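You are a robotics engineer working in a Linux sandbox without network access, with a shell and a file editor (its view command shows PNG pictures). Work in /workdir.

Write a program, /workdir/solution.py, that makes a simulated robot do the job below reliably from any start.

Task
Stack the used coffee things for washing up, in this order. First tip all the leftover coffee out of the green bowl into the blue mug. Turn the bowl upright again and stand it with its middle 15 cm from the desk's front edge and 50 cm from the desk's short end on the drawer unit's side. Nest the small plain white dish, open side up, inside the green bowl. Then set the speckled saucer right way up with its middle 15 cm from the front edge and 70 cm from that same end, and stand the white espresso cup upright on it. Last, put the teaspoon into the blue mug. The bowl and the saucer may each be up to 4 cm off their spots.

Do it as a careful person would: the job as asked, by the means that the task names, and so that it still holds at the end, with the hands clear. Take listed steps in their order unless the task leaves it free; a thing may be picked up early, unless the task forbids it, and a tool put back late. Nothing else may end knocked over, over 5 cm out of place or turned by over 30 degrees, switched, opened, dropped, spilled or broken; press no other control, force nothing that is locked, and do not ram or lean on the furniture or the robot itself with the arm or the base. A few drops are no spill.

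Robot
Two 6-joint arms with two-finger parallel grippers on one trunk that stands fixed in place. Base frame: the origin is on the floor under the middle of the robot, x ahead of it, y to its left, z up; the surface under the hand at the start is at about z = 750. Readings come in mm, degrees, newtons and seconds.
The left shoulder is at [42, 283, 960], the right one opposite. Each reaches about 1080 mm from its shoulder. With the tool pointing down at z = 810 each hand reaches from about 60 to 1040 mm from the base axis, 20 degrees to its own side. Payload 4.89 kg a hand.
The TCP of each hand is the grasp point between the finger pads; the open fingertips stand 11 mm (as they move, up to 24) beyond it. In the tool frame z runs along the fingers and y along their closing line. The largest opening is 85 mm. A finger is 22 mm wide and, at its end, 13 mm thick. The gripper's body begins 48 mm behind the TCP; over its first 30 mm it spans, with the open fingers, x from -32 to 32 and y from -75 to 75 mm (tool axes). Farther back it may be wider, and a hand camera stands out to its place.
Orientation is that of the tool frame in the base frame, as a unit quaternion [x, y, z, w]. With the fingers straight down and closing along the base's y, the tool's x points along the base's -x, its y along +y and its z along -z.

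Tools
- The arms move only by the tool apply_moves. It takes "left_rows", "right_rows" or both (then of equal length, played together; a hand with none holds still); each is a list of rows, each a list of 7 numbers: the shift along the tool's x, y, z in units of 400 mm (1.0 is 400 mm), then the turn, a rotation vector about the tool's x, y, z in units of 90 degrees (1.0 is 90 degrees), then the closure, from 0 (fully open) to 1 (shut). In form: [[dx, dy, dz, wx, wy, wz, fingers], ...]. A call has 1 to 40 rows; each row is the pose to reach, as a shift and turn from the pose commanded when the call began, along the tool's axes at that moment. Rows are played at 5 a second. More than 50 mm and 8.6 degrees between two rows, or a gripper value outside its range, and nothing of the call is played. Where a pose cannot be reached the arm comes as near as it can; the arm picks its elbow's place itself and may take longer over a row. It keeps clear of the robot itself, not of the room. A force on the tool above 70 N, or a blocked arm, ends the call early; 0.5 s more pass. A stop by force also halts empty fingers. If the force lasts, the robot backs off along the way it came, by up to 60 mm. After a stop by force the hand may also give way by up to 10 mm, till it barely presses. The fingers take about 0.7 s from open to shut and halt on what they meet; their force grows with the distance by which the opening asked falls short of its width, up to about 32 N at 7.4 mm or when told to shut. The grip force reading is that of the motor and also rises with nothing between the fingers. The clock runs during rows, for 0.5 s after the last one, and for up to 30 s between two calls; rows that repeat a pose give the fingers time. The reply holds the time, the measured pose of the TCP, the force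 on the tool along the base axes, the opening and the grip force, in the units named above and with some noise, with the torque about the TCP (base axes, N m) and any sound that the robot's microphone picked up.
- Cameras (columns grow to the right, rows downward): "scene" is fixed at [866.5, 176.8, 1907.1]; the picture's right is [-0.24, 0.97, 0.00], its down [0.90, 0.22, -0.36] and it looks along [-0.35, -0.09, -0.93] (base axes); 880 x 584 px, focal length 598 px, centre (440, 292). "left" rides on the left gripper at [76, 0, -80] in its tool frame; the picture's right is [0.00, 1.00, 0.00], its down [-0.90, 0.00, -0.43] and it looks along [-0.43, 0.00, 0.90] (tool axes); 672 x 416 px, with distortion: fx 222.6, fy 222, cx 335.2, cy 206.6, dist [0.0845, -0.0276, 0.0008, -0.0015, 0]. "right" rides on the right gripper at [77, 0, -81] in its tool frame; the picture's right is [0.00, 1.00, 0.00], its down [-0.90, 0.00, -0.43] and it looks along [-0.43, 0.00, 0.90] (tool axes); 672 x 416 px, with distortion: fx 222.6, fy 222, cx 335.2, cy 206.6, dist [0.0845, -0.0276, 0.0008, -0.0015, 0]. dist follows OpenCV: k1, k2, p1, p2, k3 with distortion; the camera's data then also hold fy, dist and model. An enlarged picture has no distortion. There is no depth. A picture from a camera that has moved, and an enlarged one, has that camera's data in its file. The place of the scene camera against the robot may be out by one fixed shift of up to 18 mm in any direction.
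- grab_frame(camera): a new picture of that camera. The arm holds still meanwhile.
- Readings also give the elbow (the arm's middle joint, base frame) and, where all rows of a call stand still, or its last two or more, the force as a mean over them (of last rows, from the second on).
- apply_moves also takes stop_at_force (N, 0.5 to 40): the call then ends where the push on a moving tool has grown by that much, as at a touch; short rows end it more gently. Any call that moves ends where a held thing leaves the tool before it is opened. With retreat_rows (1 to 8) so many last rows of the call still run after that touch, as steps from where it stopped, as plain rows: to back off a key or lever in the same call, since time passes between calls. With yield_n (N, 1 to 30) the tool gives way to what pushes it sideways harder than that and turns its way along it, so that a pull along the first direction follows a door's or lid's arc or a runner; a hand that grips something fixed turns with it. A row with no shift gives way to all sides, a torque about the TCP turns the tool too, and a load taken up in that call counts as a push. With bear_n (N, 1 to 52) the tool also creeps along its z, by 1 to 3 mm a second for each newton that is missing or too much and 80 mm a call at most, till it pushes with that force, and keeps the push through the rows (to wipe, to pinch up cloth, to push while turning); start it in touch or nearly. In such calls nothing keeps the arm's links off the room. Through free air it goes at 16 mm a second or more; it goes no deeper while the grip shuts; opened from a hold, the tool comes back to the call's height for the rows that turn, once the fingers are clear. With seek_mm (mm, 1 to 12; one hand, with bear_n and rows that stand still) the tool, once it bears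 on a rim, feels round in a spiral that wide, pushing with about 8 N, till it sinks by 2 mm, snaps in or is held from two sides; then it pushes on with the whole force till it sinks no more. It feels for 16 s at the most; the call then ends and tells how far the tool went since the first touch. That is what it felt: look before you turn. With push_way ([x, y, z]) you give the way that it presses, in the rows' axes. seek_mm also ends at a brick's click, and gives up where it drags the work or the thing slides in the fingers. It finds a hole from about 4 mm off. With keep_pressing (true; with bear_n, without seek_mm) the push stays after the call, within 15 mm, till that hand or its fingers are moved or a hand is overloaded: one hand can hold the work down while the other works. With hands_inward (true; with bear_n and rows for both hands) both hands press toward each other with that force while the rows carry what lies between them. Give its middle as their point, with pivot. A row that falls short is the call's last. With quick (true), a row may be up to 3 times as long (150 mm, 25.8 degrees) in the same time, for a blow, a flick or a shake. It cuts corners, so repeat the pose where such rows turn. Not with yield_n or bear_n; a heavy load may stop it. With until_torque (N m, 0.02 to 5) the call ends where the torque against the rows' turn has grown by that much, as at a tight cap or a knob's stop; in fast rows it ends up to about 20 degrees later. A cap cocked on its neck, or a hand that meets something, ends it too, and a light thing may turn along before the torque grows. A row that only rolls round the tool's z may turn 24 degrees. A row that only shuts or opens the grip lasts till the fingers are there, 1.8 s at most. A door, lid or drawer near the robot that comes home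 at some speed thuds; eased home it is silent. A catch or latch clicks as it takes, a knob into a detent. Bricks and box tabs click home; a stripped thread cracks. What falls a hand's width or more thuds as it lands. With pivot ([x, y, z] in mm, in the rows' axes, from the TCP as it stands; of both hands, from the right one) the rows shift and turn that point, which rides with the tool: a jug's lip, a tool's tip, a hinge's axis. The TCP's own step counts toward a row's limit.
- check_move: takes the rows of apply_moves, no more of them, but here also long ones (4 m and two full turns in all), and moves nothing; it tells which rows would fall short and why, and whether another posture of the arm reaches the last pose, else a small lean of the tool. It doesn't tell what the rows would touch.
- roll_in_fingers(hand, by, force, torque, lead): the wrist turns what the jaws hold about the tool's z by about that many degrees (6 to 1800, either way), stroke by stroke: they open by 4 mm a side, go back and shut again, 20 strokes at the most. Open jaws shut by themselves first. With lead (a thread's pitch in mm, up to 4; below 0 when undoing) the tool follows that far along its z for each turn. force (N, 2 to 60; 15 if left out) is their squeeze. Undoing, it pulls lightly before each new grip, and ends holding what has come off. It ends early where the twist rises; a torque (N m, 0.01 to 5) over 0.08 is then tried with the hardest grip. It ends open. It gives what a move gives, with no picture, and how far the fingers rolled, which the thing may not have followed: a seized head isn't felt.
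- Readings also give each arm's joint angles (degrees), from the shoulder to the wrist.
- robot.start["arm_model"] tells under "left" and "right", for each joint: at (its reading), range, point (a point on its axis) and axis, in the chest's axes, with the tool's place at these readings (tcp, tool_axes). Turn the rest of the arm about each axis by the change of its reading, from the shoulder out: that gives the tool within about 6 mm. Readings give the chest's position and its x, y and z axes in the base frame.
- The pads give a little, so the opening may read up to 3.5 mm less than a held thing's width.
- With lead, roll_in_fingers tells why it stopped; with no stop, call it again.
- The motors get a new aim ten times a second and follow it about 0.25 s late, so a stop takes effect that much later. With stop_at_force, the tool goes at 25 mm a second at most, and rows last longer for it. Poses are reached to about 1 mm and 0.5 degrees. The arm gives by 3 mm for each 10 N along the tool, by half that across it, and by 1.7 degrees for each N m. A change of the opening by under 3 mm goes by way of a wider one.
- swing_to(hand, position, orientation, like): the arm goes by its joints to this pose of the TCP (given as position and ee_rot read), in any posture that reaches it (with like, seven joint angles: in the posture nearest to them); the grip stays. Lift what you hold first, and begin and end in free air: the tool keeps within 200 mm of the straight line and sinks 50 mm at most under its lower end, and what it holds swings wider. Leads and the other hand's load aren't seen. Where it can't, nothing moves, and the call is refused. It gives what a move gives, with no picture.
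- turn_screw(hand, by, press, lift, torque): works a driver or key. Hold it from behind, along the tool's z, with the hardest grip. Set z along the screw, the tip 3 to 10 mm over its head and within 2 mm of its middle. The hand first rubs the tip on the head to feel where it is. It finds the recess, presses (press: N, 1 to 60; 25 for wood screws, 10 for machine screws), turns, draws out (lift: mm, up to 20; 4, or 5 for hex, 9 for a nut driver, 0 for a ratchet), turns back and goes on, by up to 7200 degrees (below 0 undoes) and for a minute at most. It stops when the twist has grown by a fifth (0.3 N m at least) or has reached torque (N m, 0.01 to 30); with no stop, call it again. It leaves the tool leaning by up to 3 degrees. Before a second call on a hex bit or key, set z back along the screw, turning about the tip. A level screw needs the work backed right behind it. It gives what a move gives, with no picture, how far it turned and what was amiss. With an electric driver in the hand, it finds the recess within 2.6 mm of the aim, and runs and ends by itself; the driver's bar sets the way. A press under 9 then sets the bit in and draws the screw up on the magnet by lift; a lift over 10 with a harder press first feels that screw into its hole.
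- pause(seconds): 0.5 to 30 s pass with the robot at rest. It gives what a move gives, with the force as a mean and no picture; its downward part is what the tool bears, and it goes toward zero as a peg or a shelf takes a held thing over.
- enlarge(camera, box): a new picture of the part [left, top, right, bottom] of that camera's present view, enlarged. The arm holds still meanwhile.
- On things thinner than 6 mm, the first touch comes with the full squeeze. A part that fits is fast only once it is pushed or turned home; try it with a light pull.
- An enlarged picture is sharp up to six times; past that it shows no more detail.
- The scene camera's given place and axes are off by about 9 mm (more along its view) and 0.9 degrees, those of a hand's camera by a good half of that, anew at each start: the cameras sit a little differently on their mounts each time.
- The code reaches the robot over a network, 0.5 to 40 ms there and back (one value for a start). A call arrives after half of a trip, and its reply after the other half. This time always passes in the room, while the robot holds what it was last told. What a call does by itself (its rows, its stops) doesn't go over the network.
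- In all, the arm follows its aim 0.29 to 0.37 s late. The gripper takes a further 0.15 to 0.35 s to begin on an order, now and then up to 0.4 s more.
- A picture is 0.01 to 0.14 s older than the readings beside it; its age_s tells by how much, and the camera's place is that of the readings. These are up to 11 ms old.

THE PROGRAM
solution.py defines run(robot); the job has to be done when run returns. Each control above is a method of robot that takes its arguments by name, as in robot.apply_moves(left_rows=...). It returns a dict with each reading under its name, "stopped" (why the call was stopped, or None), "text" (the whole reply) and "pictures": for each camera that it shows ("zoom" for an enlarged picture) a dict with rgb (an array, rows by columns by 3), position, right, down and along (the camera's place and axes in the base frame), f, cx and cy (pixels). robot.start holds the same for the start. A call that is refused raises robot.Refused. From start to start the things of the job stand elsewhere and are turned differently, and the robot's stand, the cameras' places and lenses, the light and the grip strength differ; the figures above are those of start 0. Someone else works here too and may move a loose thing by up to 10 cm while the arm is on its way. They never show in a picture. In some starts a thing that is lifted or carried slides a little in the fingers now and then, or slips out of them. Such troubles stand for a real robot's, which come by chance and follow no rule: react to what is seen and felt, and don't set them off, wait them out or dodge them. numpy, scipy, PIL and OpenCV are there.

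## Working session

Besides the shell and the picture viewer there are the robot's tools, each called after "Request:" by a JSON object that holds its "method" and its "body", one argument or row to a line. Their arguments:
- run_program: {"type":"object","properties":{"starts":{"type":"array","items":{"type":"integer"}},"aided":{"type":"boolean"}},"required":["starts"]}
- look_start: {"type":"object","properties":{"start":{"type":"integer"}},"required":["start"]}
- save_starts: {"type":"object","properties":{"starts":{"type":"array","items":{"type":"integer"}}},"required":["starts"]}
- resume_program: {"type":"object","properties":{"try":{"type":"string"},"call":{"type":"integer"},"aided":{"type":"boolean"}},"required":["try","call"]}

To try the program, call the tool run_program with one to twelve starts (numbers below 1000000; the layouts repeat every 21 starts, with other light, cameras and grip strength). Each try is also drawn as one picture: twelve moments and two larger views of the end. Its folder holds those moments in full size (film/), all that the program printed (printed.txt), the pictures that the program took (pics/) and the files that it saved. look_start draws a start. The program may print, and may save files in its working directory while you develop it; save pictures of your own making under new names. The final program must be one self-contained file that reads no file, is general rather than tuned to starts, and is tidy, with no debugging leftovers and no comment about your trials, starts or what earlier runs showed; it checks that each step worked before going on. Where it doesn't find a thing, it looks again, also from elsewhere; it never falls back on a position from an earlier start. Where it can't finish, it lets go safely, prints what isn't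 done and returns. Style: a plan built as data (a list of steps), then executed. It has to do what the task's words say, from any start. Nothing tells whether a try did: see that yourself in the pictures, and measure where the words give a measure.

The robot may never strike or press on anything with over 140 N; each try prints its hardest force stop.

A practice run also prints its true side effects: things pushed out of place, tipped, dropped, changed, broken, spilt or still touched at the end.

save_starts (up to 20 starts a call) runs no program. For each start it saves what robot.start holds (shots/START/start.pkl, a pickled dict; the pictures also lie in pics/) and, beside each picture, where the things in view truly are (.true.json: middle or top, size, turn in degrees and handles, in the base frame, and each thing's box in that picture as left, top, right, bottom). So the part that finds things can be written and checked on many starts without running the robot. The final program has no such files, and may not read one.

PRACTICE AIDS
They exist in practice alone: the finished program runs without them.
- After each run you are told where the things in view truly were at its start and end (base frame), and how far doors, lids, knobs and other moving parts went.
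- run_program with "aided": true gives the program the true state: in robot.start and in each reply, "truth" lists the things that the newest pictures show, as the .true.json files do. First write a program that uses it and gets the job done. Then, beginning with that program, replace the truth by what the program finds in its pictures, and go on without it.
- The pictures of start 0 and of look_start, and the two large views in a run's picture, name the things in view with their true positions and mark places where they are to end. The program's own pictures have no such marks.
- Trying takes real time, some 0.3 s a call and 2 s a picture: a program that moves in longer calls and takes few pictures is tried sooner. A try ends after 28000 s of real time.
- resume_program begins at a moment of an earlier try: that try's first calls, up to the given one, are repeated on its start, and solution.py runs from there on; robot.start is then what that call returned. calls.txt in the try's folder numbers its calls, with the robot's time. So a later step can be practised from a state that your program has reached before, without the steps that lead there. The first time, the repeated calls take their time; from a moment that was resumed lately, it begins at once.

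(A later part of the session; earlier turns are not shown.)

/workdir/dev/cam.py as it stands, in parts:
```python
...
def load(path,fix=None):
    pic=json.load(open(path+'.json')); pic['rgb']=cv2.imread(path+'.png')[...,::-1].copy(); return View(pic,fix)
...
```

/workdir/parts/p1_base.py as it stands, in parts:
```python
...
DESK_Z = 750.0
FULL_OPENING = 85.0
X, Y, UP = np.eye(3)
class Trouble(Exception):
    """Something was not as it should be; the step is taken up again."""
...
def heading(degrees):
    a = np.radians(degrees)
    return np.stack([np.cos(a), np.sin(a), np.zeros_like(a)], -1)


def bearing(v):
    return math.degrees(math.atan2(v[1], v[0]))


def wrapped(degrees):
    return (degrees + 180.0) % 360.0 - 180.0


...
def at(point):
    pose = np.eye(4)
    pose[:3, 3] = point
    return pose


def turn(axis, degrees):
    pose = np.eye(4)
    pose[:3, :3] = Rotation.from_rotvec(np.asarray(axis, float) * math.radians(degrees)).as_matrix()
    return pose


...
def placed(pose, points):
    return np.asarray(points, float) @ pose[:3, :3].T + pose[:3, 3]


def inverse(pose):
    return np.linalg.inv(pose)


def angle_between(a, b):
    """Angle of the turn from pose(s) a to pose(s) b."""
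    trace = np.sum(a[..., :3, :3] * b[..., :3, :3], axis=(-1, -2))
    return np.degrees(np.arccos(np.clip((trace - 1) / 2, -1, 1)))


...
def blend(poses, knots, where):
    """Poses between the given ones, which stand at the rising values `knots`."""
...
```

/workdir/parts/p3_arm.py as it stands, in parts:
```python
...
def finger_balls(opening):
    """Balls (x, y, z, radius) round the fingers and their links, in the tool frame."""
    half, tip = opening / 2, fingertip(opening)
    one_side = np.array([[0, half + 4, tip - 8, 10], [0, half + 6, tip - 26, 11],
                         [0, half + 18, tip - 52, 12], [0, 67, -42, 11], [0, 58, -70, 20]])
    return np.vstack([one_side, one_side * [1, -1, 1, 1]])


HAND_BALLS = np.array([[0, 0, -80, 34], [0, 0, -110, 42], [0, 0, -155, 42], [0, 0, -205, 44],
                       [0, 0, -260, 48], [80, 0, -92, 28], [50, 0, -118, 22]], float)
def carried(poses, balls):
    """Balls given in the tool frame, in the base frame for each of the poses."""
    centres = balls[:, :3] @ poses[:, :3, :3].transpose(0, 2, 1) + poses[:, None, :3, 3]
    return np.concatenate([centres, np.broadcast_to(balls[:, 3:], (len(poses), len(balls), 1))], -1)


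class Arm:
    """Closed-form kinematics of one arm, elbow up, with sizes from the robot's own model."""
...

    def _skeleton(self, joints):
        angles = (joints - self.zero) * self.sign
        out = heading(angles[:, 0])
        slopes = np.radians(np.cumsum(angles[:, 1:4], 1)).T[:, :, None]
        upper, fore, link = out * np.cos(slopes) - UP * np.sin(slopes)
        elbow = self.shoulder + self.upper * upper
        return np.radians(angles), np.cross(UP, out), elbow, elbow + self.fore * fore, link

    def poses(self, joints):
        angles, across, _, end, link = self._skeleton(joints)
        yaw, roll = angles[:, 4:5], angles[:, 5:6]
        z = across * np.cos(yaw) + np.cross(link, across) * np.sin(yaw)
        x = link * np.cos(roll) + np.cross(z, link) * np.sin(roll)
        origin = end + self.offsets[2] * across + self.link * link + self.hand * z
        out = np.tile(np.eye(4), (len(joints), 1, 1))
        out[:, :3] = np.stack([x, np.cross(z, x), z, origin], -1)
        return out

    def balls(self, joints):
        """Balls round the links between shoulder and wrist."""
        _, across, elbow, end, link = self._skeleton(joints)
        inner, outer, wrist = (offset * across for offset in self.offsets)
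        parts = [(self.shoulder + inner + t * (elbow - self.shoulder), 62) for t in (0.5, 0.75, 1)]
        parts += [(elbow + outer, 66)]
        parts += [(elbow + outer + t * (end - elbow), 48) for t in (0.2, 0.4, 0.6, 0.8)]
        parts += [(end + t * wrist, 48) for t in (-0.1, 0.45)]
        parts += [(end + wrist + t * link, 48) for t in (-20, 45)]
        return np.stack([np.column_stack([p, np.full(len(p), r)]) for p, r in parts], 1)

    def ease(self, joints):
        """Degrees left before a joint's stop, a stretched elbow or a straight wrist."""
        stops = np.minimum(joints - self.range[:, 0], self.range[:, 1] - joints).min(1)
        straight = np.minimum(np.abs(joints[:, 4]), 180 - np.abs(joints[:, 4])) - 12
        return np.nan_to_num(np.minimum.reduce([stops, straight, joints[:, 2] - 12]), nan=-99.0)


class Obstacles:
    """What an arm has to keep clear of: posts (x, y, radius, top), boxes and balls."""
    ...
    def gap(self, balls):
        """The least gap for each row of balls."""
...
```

View /workdir/v/a.png

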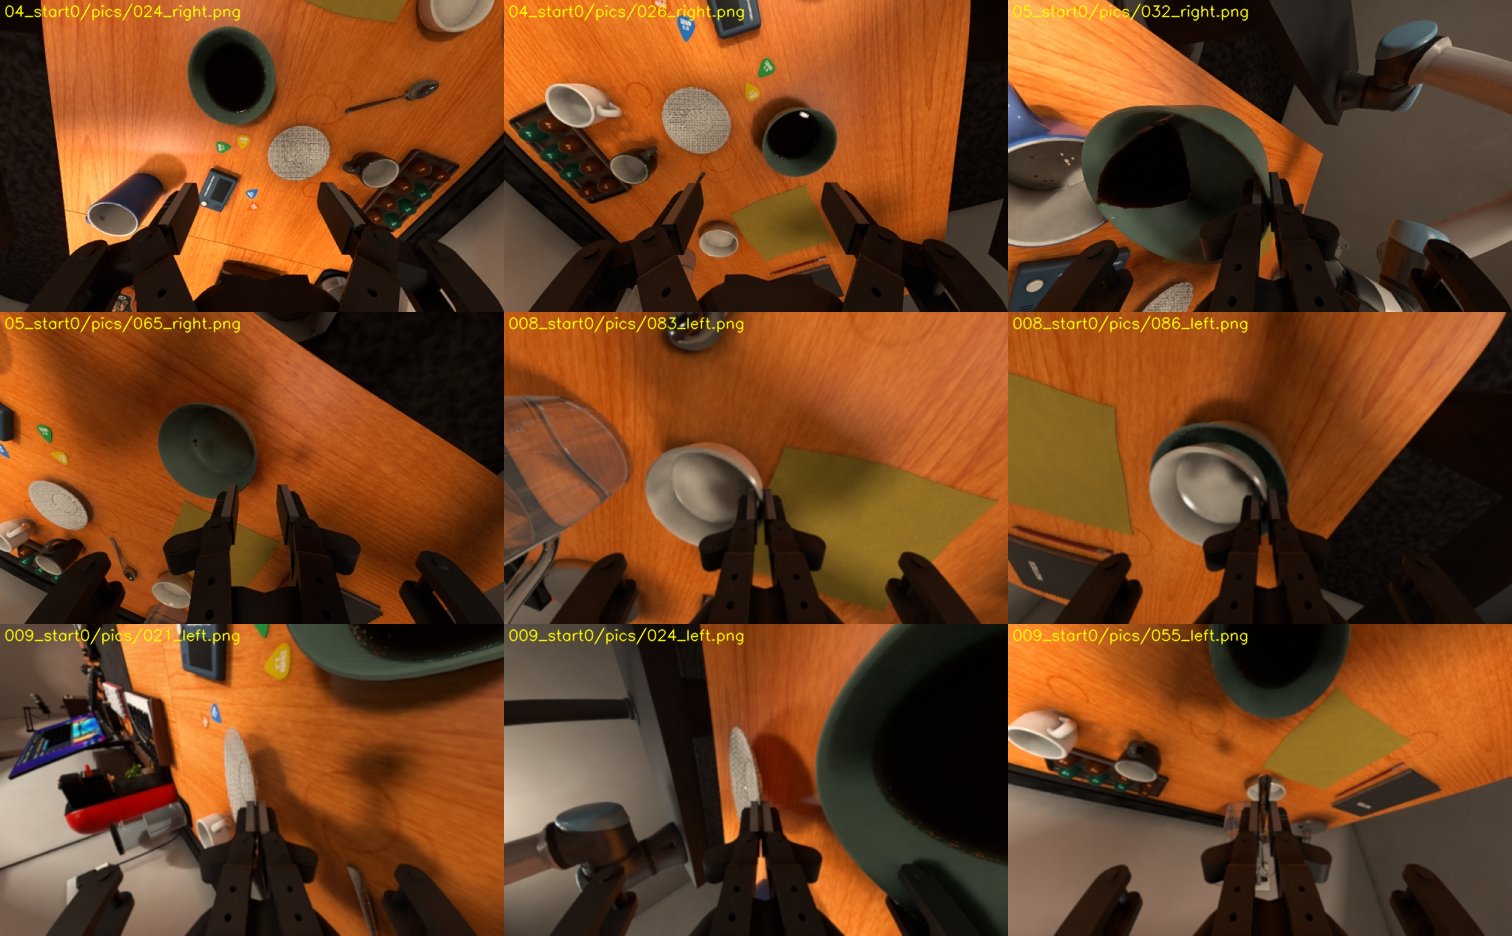

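```bash
cd /workdir; grep -h STOPPED runs/*/printed.txt | sort | uniq -c | head; python - <<'E'
import pickle,numpy as np,json
for s in range(21):
    st=pickle.load(open(f'shots/{s}/start.pkl','rb'))
    d={}
    for c in ['scene','left','right']:
        for t in json.load(open(f'shots/{s}/pics/000_{c}.true.json'))['things']: d.setdefault(t['name'],[]).append(t)
    X,Y,_=d['side desk top'][0]['top']; c=np.array([X-200,Y+550])
    f=lambda n:' '.join(sorted({'(%d,%d,%d)'%(t['centre'][0]-c[0],c[1]-t['centre'][1],t['yaw']) for t in d.get(n,[])}))
    print(s,c.astype(int),np.array(st['left_position']).astype(int),np.array(st['right_position']).astype(int),*[n[-4:]+f(n) for n in ['slop bowl','mug','sugar dish','saucer','espresso cup','teaspoon']])
E
```

```text
      1 STOPPED stopped in row 18 (right hand): the arm was blocked (forearm on something outside); the commanded pose is now the measured one
      1 STOPPED stopped in row 2 (left hand): the force on the tool changed by as much as was asked; the commanded pose now lies on the row's line, as far along as the tool got
      1 STOPPED stopped in row 2 (right hand): the arm was blocked (forearm on something outside); the commanded pose is now the measured one
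      1 STOPPED stopped in row 5 (right hand): the force on the tool changed by as much as was asked; the commanded pose now lies on the row's line, as far along as the tool got
      1 STOPPED stopped in row 6 (left hand): the force on the tool changed by as much as was asked; the commanded pose now lies on the row's line, as far along as the tool got
      1 STOPPED stopped in row 7 (left hand): the force on the tool changed by as much as was asked; the commanded pose now lies on the row's line, as far along as the tool got
      2 STOPPED stopped in row 8 (left hand): the force on the tool changed by as much as was asked; the commanded pose now lies on the row's line, as far along as the tool got
      1 STOPPED stopped in row 9 (left hand): the force on the tool changed by as much as was asked; the commanded pose now lies on the row's line, as far along as the tool got
0 [300 650] [ 512  226 1176] [ 510 -232 1162] bowl(288,639,116) mug(151,924,-145) dish(535,440,-90) ucer(445,725,-90)  cup(576,806,146) poon(545,581,37)
1 [350 600] [ 450  150 1216] [ 494 -263 1153] bowl(294,642,165) mug(101,866,41) dish(535,439,-90) ucer(445,725,-90)  cup(560,800,-130) poon(530,576,-162)
2 [400 600] [ 466   88 1166] [ 637 -367 1122] bowl(299,646,100) mug(77,985,-129) dish(535,440,-90) ucer(445,725,-90)  cup(568,802,168) poon(530,607,-172)
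3 [350 650] [ 514  221 1196] [ 527 -273 1179] bowl(296,646,-175) mug(86,978,-24) dish(606,554,-176) ucer(445,725,-90)  cup(560,800,-130) poon(478,581,42)
4 [350 650] [ 505  243 1160] [ 496 -259 1203] bowl(320,595,-90) mug(140,920,-75) dish(535,440,-90) ucer(445,725,-90)  cup(560,800,-130) poon(566,601,168)
5 [350 600] [ 542  141 1129] [ 472 -302 1224] bowl(320,595,-90) mug(215,958,-90) dish(535,439,-90) ucer(445,725,-90)  cup(560,800,-130) poon(521,579,-160)
6 [300 600] [ 467   81 1160] [ 573 -400 1128] bowl(320,595,-90) mug(129,982,23) dish(708,571,169) ucer(445,725,-90)  cup(560,800,-130) poon(481,597,-19)
7 [300 700] [ 491  270 1160] [ 457 -126 1183] bowl(320,595,-90) mug(141,874,-7) dish(535,439,-90) ucer(445,725,-90)  cup(587,805,26) poon(549,598,153)
8 [300 700] [ 580  208 1143] [ 500 -253 1220] bowl(320,595,-90) mug(86,965,-112) dish(535,440,-90) ucer(445,725,-90)  cup(560,800,-130) poon(593,561,-134)
9 [350 700] [ 517  215 1195] [ 622 -290 1139] bowl(320,595,-90) mug(139,888,71) dish(535,440,-90) ucer(445,725,-90)  cup(568,817,-79) poon(467,614,-167)
10 [350 700] [ 482  286 1131] [ 445 -162 1225] bowl(320,595,-90) mug(103,855,-69) dish(535,439,-90) ucer(445,725,-90)  cup(560,800,-130) poon(539,613,-14)
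11 [400 600] [ 547  121 1129] [ 477 -294 1200] bowl(290,612,-98) mug(325,1010,178) dish(535,439,-90) ucer(445,725,-90)  cup(560,800,-130) poon(507,588,26)
12 [350 650] [ 535  165 1149] [ 586 -347 1120] bowl(303,620,179) mug(70,922,165) dish(535,440,-90) ucer(445,725,-90)  cup(560,800,-130) poon(533,567,-24)
13 [300 600] [ 454  136 1207] [ 516 -352 1202] bowl(298,598,1) mug(199,880,-94) dish(535,439,-90) ucer(445,725,-90)  cup(560,800,-130) poon(526,588,157)
14 [350 700] [ 521  206 1180] [ 520 -208 1162] bowl(320,595,-90) mug(55,908,-9) dish(535,440,-90) ucer(445,725,-90)  cup(560,800,-130) poon(537,615,-177)
15 [300 650] [ 569  190 1120] [ 517 -214 1165] bowl(320,595,-90) mug(125,898,-137) dish(535,440,-90) ucer(445,725,-90)  cup(560,800,-130) poon(535,535,4)
16 [300 600] [ 454  136 1215] [ 611 -367 1149] bowl(295,636,-165) mug(72,974,67) dish(535,440,-90) ucer(445,725,-90)  cup(560,800,-130) poon(544,599,-179)
17 [350 600] [ 444  164 1225] [ 498 -255 1193] bowl(320,595,-90) mug(55,894,29) dish(648,563,-22) ucer(445,725,-90)  cup(594,814,-78) poon(450,610,-28)
18 [300 650] [ 462  104 1202] [ 597 -257 1161] bowl(288,614,-169) mug(190,981,143) dish(728,561,104) ucer(445,725,-90)  cup(560,800,-130) poon(450,610,-28)
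19 [400 600] [ 523  199 1182] [ 508 -236 1210] bowl(289,619,-105) mug(109,853,114) dish(535,440,-90) ucer(445,725,-90)  cup(560,800,-130) poon(503,577,-133)
20 [350 650] [ 452  142 1192] [ 488 -275 1215] bowl(320,595,-90) mug(179,923,-33) dish(535,440,-90) ucer(445,725,-90)  cup(560,800,-130) poon(450,610,-28)
```

```bash
cd /workdir; cat > parts/p2_things.py <<'E'
# ---------------------------------------------------------------- the things and the room

@dataclass(frozen=True)
class Thing:
    """A round piece of crockery: outer radii at rim and foot, and how far a handle stands out."""
    name: str
    rim: float
    foot: float
    height: float
    handle: float = 0.0

    def outline(self):
        """Points round its rim and foot, and on its handle, which lies along x."""
        ring = heading(np.arange(0, 360, 22.5))
        grip = X * (self.rim + self.handle) + UP * self.height / 2
        return np.vstack([ring * self.rim + UP * self.height, ring * self.foot, [0, 0, 0], grip])

    def posts(self, pose):
        """Upright cylinders (x, y, radius, top) that hold it where it stands."""
        top = pose[2, 3] + self.height
        grips = placed(pose, np.outer([0.2, 0.5, 0.8], X * self.handle) + X * self.rim)
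        return [[*pose[:2, 3], self.rim, top]] + [[*p[:2], 8, top - 5] for p in grips if self.handle]


@dataclass(frozen=True)
class Spoon:
    """Its x runs from the end of its handle to the tip of its bowl."""
    name: str
    length: float
    height: float

    def outline(self):
        return np.outer(np.linspace(-0.5, 0.5, 11), X * self.length) + UP * self.height / 3

    def posts(self, pose):
        return [[*p[:2], 15 if i > 6 else 8, p[2] + self.height * 2 / 3]
                for i, p in enumerate(placed(pose, self.outline()))]


BOWL = Thing('green bowl', rim=60.0, foot=50.0, height=58.0)
MUG = Thing('blue mug', rim=39.0, foot=38.0, height=95.0, handle=38.0)
DISH = Thing('white dish', rim=47.5, foot=43.0, height=31.0)
SAUCER = Thing('saucer', rim=59.5, foot=25.0, height=16.0)
CUP = Thing('espresso cup', rim=30.5, foot=20.0, height=56.5, handle=24.0)
SPOON = Spoon('teaspoon', length=140.0, height=14.0)
FLOOR = 5.0

# Tall parts of the room to keep out of.  Each is a range of depth behind the desk's front
# edge, of distance from its end on the drawer side, and of height over its top.
KEEP_OUT = {
    'glass jug': [(615, 745), (265, 445), (0, 225)],
    'lamp shade': [(400, 570), (75, 245), (325, 800)],
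    'lamp post': [(560, 780), (20, 220), (0, 800)],
    'wall shelf': [(630, 900), (-200, 2000), (560, 1200)],
    'back wall': [(800, 900), (-200, 2000), (0, 1200)],
    'side wall': [(-500, 900), (-300, -130), (0, 1200)],
    'coffee machine': [(550, 900), (970, 1400), (0, 260)],
    'instruments': [(0, 600), (1090, 2000), (0, 70)],
    'monitor': [(450, 900), (1400, 2000), (0, 600)],
}


E
cat > parts/p6_hand.py <<'E'
# ---------------------------------------------------------------- moving a hand

BRISK, STEADY, GENTLE, CREEP = (40, 7.5), (24, 5.0), (9, 2.5), (4, 1.5)     # mm and degrees a row


def raised(poses, by):
    poses = np.array(poses)
    poses[..., 2, 3] += by
    return poses


class Hand:
    """One arm with its gripper and its camera."""

    def __init__(self, cell, side):
        self.cell, self.side = cell, side
        self.arm = Arm(cell.readings, side)
        self.opening = FULL_OPENING
        self.load = self.grip = self.held = None    # the thing, its Grip, its pose in the tool frame

    def reading(self, name):
        return self.cell.readings[f'{self.side}_{name}']

    @property
    def pose(self):
        pose = at(self.reading('position'))
        pose[:3, :3] = Rotation.from_quat(self.reading('ee_rot')).as_matrix()
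        return pose

    def balls(self, poses, opening, load=None, held=None):
        """Balls round arm, hand, fingers and load at each pose, and the joint readings there."""
        parts = [HAND_BALLS, finger_balls(opening)]
        if load:
            points = placed(held, load.outline())
            parts.append(np.column_stack([points, np.full(len(points), 2.0)]))
        joints = self.arm.joints(poses)
        return np.concatenate([self.arm.balls(joints), carried(poses, np.vstack(parts))], 1), joints

    def _play(self, poses, touch=None):
        """One call through the poses; True if it ended at the touch that was asked for."""
        steps = inverse(self.pose) @ poses
        rows = np.column_stack([steps[:, :3, 3] / 400,
                                Rotation.from_matrix(steps[:, :3, :3]).as_rotvec(degrees=True) / 90,
                                np.full(len(poses), 1 - self.opening / FULL_OPENING)])
        options = {'stop_at_force': touch} if touch else {}
        stopped = self.cell.call('apply_moves', **{f'{self.side}_rows': rows.tolist()}, **options)['stopped']
        if stopped and not (touch and 'as much as was asked' in stopped):
            raise Trouble(stopped)
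        return bool(stopped)

    def follow(self, path, pace, touch=None):
        """Go through the poses, easing in and out; True if a touch ended it."""
        path = np.concatenate([self.pose[None], np.reshape(path, (-1, 4, 4))])
        shifts = np.linalg.norm(np.diff(path[:, :3, 3], axis=0), axis=1)
        angles = angle_between(path[:-1], path[1:])
        efforts = np.maximum(shifts / pace[0], angles / pace[1]) + 1e-6
        knots = np.r_[0, np.cumsum(efforts)]
        calls = np.r_[0, np.cumsum(np.maximum(efforts / 37, angles / 160))]
        cuts = np.interp(np.linspace(0, calls[-1], math.ceil(calls[-1]) + 1), calls, knots)
        for begin, end in zip(cuts, cuts[1:]):
            count = math.ceil(end - begin) + (2 if end - begin > 1 else 0)
            speeds = np.minimum(np.minimum(np.arange(count), np.arange(count)[::-1]) + 1, 3)
            where = np.minimum(begin + (end - begin) * np.cumsum(speeds) / speeds.sum(), knots[-1])
            if self._play(blend(path, knots, where), touch):
                return True
        return False

    def set_fingers(self, opening):
        self.opening = opening
        self._play(self.pose[None])

    def _sweeps(self, goal):
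        """Ways to the goal that turn about the upright, either way round, straight or bowed."""
        here = self.pose
        quat = Rotation.from_matrix(goal[:3, :3] @ here[:3, :3].T).as_quat()
        twist = wrapped(2 * math.degrees(math.atan2(quat[2], quat[3])))
        shift = goal[:3, 3] - here[:3, 3]
        aside = heading(bearing(shift) + 90)
        for spin in (twist, twist - math.copysign(360, twist)):
            share = np.linspace(0, 1, int(max(np.linalg.norm(shift) / 14, abs(spin) / 5)) + 12)
            turns = np.array([turn(UP, spin * s) for s in share])
            path = turns @ blend([here, turn(UP, -spin) @ goal], [0, 1], share)
            for bow in (0, -60, 60, -140, 140, -260, 260):
                path[:, :3, 3] = here[:3, 3] + np.outer(share, shift) + np.outer(np.sin(share * np.pi), aside * bow)
                yield path.copy(), abs(bow) + abs(spin)

    def _gaps(self, path, obstacles):
        balls, joints = self.balls(path, self.opening, self.load, self.held)
        gaps = np.minimum(obstacles.gap(balls), (balls[..., 2] - balls[..., 3]).min(1) - DESK_Z)
        sound = (self.arm.ease(joints) > -4) & (np.abs(np.diff(joints, axis=0, prepend=joints[:1])).max(1) < 45)
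        return np.where(sound, gaps, -99.0)

    def route(self, goal):
        """The cheapest clear way to the goal; it rises only as far as it has to."""
        obstacles = self.cell.obstacles(self)
        margin = 16.0 if self.load else 30.0
        first, last = (self._gaps(pose[None], obstacles)[0] for pose in (self.pose, goal))
        lifts = np.array([0, 15, 30, 50, 75, 110, 160])
        best, least = None, np.inf
        for path, detour in self._sweeps(goal):
            if detour >= least:
                continue
            gone = np.r_[0, np.cumsum(np.linalg.norm(np.diff(path[:, :3, 3], axis=0), axis=1) + 2)]
            wanted = np.minimum(margin, np.minimum(first + gone / 5, last + (gone[-1] - gone) / 5) - 1)
            clear = np.array([self._gaps(raised(path, lift), obstacles) >= wanted for lift in lifts])
            if not clear.any(0).all():
                continue
            need = lifts[clear.argmax(0)]
            rise = (need - 0.7 * np.maximum(np.abs(gone[:, None] - gone) - 20, 0)).max(1)
            path = raised(path, rise)
            cost = detour + 3 * rise.mean()
            if cost < least and np.all(self._gaps(path, obstacles) >= wanted - 4):
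                best, least = np.concatenate([path, goal[None]]), cost
        return best

    def travel(self, goal):
        """Go to the goal through free air, by way of the hand's place of rest if need be."""
        pace = STEADY if self.load else BRISK
        path = self.route(goal)
        if path is None and not self.load:
            path = self.route(self.cell.rest(self))
            if path is not None:
                self.follow(path, pace)
                path = self.route(goal)
        if path is None:
            raise Trouble(f'the {self.side} hand finds no clear way')
        self.follow(path, pace)


E
python - <<'E'
import re
s=open('/workdir/parts/p3_arm.py').read()
a=s.index('    def poses(self, joints):'); b=s.index('    def balls(self, joints):')
s=s[:a]+s[b:]
s=s.replace('''    def _skeleton(self, joints):
        angles = (joints - self.zero) * self.sign
        out = heading(angles[:, 0])
        slopes = np.radians(np.cumsum(angles[:, 1:4], 1)).T[:, :, None]
        upper, fore, link = out * np.cos(slopes) - UP * np.sin(slopes)
        elbow = self.shoulder + self.upper * upper
        return np.radians(angles), np.cross(UP, out), elbow, elbow + self.fore * fore, link

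''','')
s=s.replace('''        _, across, elbow, end, link = self._skeleton(joints)
        inner, outer, wrist = (offset * across for offset in self.offsets)
''','''        angles = (joints - self.zero) * self.sign
        out = heading(angles[:, 0])
        slopes = np.radians(np.cumsum(angles[:, 1:4], 1)).T[:, :, None]
        upper, fore, link = out * np.cos(slopes) - UP * np.sin(slopes)
        elbow = self.shoulder + self.upper * upper
        end = elbow + self.fore * fore
        inner, outer, wrist = (offset * np.cross(UP, out) for offset in self.offsets)
''')
open('/workdir/parts/p3_arm.py','w').write(s.rstrip('\n')+'\n\n\n')
s=open('/workdir/parts/p1_base.py').read()
open('/workdir/parts/p1_base.py','w').write(s.rstrip('\n')+'\n\n\n')
E
cat > dev/s1.py <<'E'
DOWN = np.diag([-1.0, 1.0, -1.0, 1.0])
def looking(point, yaw=0, lean=0):
    return at(point) @ turn(UP, yaw) @ turn(Y, -lean) @ DOWN
class Cell:
    def __init__(self, robot):
        self.robot, self.readings = robot, dict(robot.start)
        self.hands = [Hand(self, s) for s in ('left', 'right')]
        self.where = {}; self.corner=None
    def call(self, name, **kw):
        r = getattr(self.robot, name)(**kw); self.readings.update(r); return r
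    def spot(self, depth, along, height=0):
        return np.array([self.corner[0] + depth, self.corner[1] - along, DESK_Z + height])
    def rest(self, hand):
        return looking([380,380,1100] if hand.side=='left' else [330,-560,1120])
    def obstacles(self, hand, without=()):
        other = self.hands[hand is self.hands[0]]
        boxes = np.array([np.sort([self.spot(*c) for c in np.transpose(b)], 0) for b in KEEP_OUT.values()])
        return Obstacles(np.array([[600,0,500,850.]]), boxes, other.balls(other.pose[None], other.opening)[0][0])
def run(robot):
    c = Cell(robot); L,R = c.hands
    t=[t for t in robot.start['truth'] if t['name']=='side desk top'][0]['top']; c.corner=(t[0]-200,t[1]+550)
    def look(h,p):
        h.travel(p); r=c.call('grab_frame',camera=h.side); print(h.side,r['t'],r[h.side+'_position'],(h.pose[:3,3]-p[:3,3]).round(1),r[h.side+'_joint angles'])
    look(L, looking([400,300,1100]))
    look(L, looking(c.spot(350,600,300),80))
    look(L, looking(c.spot(380,520,270),-15,18))
    look(L, c.rest(L))
    look(R, looking(c.spot(130,900,310)))
    look(R, looking(c.spot(350,800,300),-80))
    look(R, looking(c.spot(380,720,270),15,18))
    look(R, c.rest(R))
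    c.call('grab_frame',camera='scene')
E
cat parts/p1_base.py parts/p2_things.py parts/p3_arm.py parts/p6_hand.py dev/s1.py > solution.py
cat > dev/fake.py <<'E'
"""kinematic stand-in for the robot: moves the TCP as told"""
import pickle,json,numpy as np
from scipy.spatial.transform import Rotation as Rot
class Fake:
    class Refused(Exception): pass
    def __init__(s,n):
        s.start=pickle.load(open(f'/workdir/shots/{n}/start.pkl','rb')); d={}
        for c in ['scene','left','right']:
            for t in json.load(open(f'/workdir/shots/{n}/pics/000_{c}.true.json'))['things']: d.setdefault(t['name'],t)
        s.start['truth']=list(d.values()); s.st=dict(s.start); s.calls=0
    def apply_moves(s,stop_at_force=None,**kw):
        s.calls+=1
        for k,rows in kw.items():
            h=k[:-5]; rows=np.array(rows); assert len(rows)<=40
            p=np.array(s.st[h+'_position']); R=Rot.from_quat(s.st[h+'_ee_rot'])
            P=np.vstack([[0,0,0],rows[:,:3]*400]); Q=Rot.from_rotvec(np.vstack([[0,0,0],rows[:,3:6]*90]),degrees=True)
            assert np.linalg.norm(np.diff(P,axis=0),axis=1).max()<50 and np.degrees((Q[:-1].inv()*Q[1:]).magnitude()).max()<8.6
            s.st[h+'_position']=list(p+R.apply(P[-1])); s.st[h+'_ee_rot']=list((R*Q[-1]).as_quat()); s.st[h+'_width']=85*(1-rows[-1,6])
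        s.st['t']+=0.5+0.2*len(rows); s.st['stopped']=None
        return dict(s.st)
    def grab_frame(s,camera): return dict(s.st)
    def pause(s,seconds): s.st['t']+=seconds; return dict(s.st)
E
cat > dev/t9.py <<'E'
import sys,time,io,contextlib; sys.path[:0]=['/workdir','/workdir/dev']
import solution,fake
for n in range(21):
    f=fake.Fake(n); t=time.time()
    try:
        with contextlib.redirect_stdout(io.StringIO()): solution.run(f)
        print(n,round(f.st['t'],1),f.calls,round(time.time()-t,1),end=' | ')
    except solution.Trouble as e: print(n,e,f.calls)
E
python dev/t9.py
```

```text
0 23.6 8 0.5 | 1 24.0 8 0.6 | 2 24.8 8 1.0 | 3 24.2 8 0.6 | 4 24.0 8 0.7 | 5 24.6 8 0.6 | 6 24.2 8 0.6 | 7 23.6 8 0.6 | 8 24.4 8 0.5 | 9 24.4 8 0.6 | 10 24.0 8 0.5 | 11 24.8 8 0.5 | 12 24.2 8 0.5 | 13 24.2 8 0.5 | 14 24.0 8 0.9 | 15 24.0 8 0.8 | 16 24.4 8 1.0 | 17 24.2 8 0.8 | 18 24.2 8 0.8 | 19 24.8 8 1.3 | 20 24.2 8 1.5 | 
```

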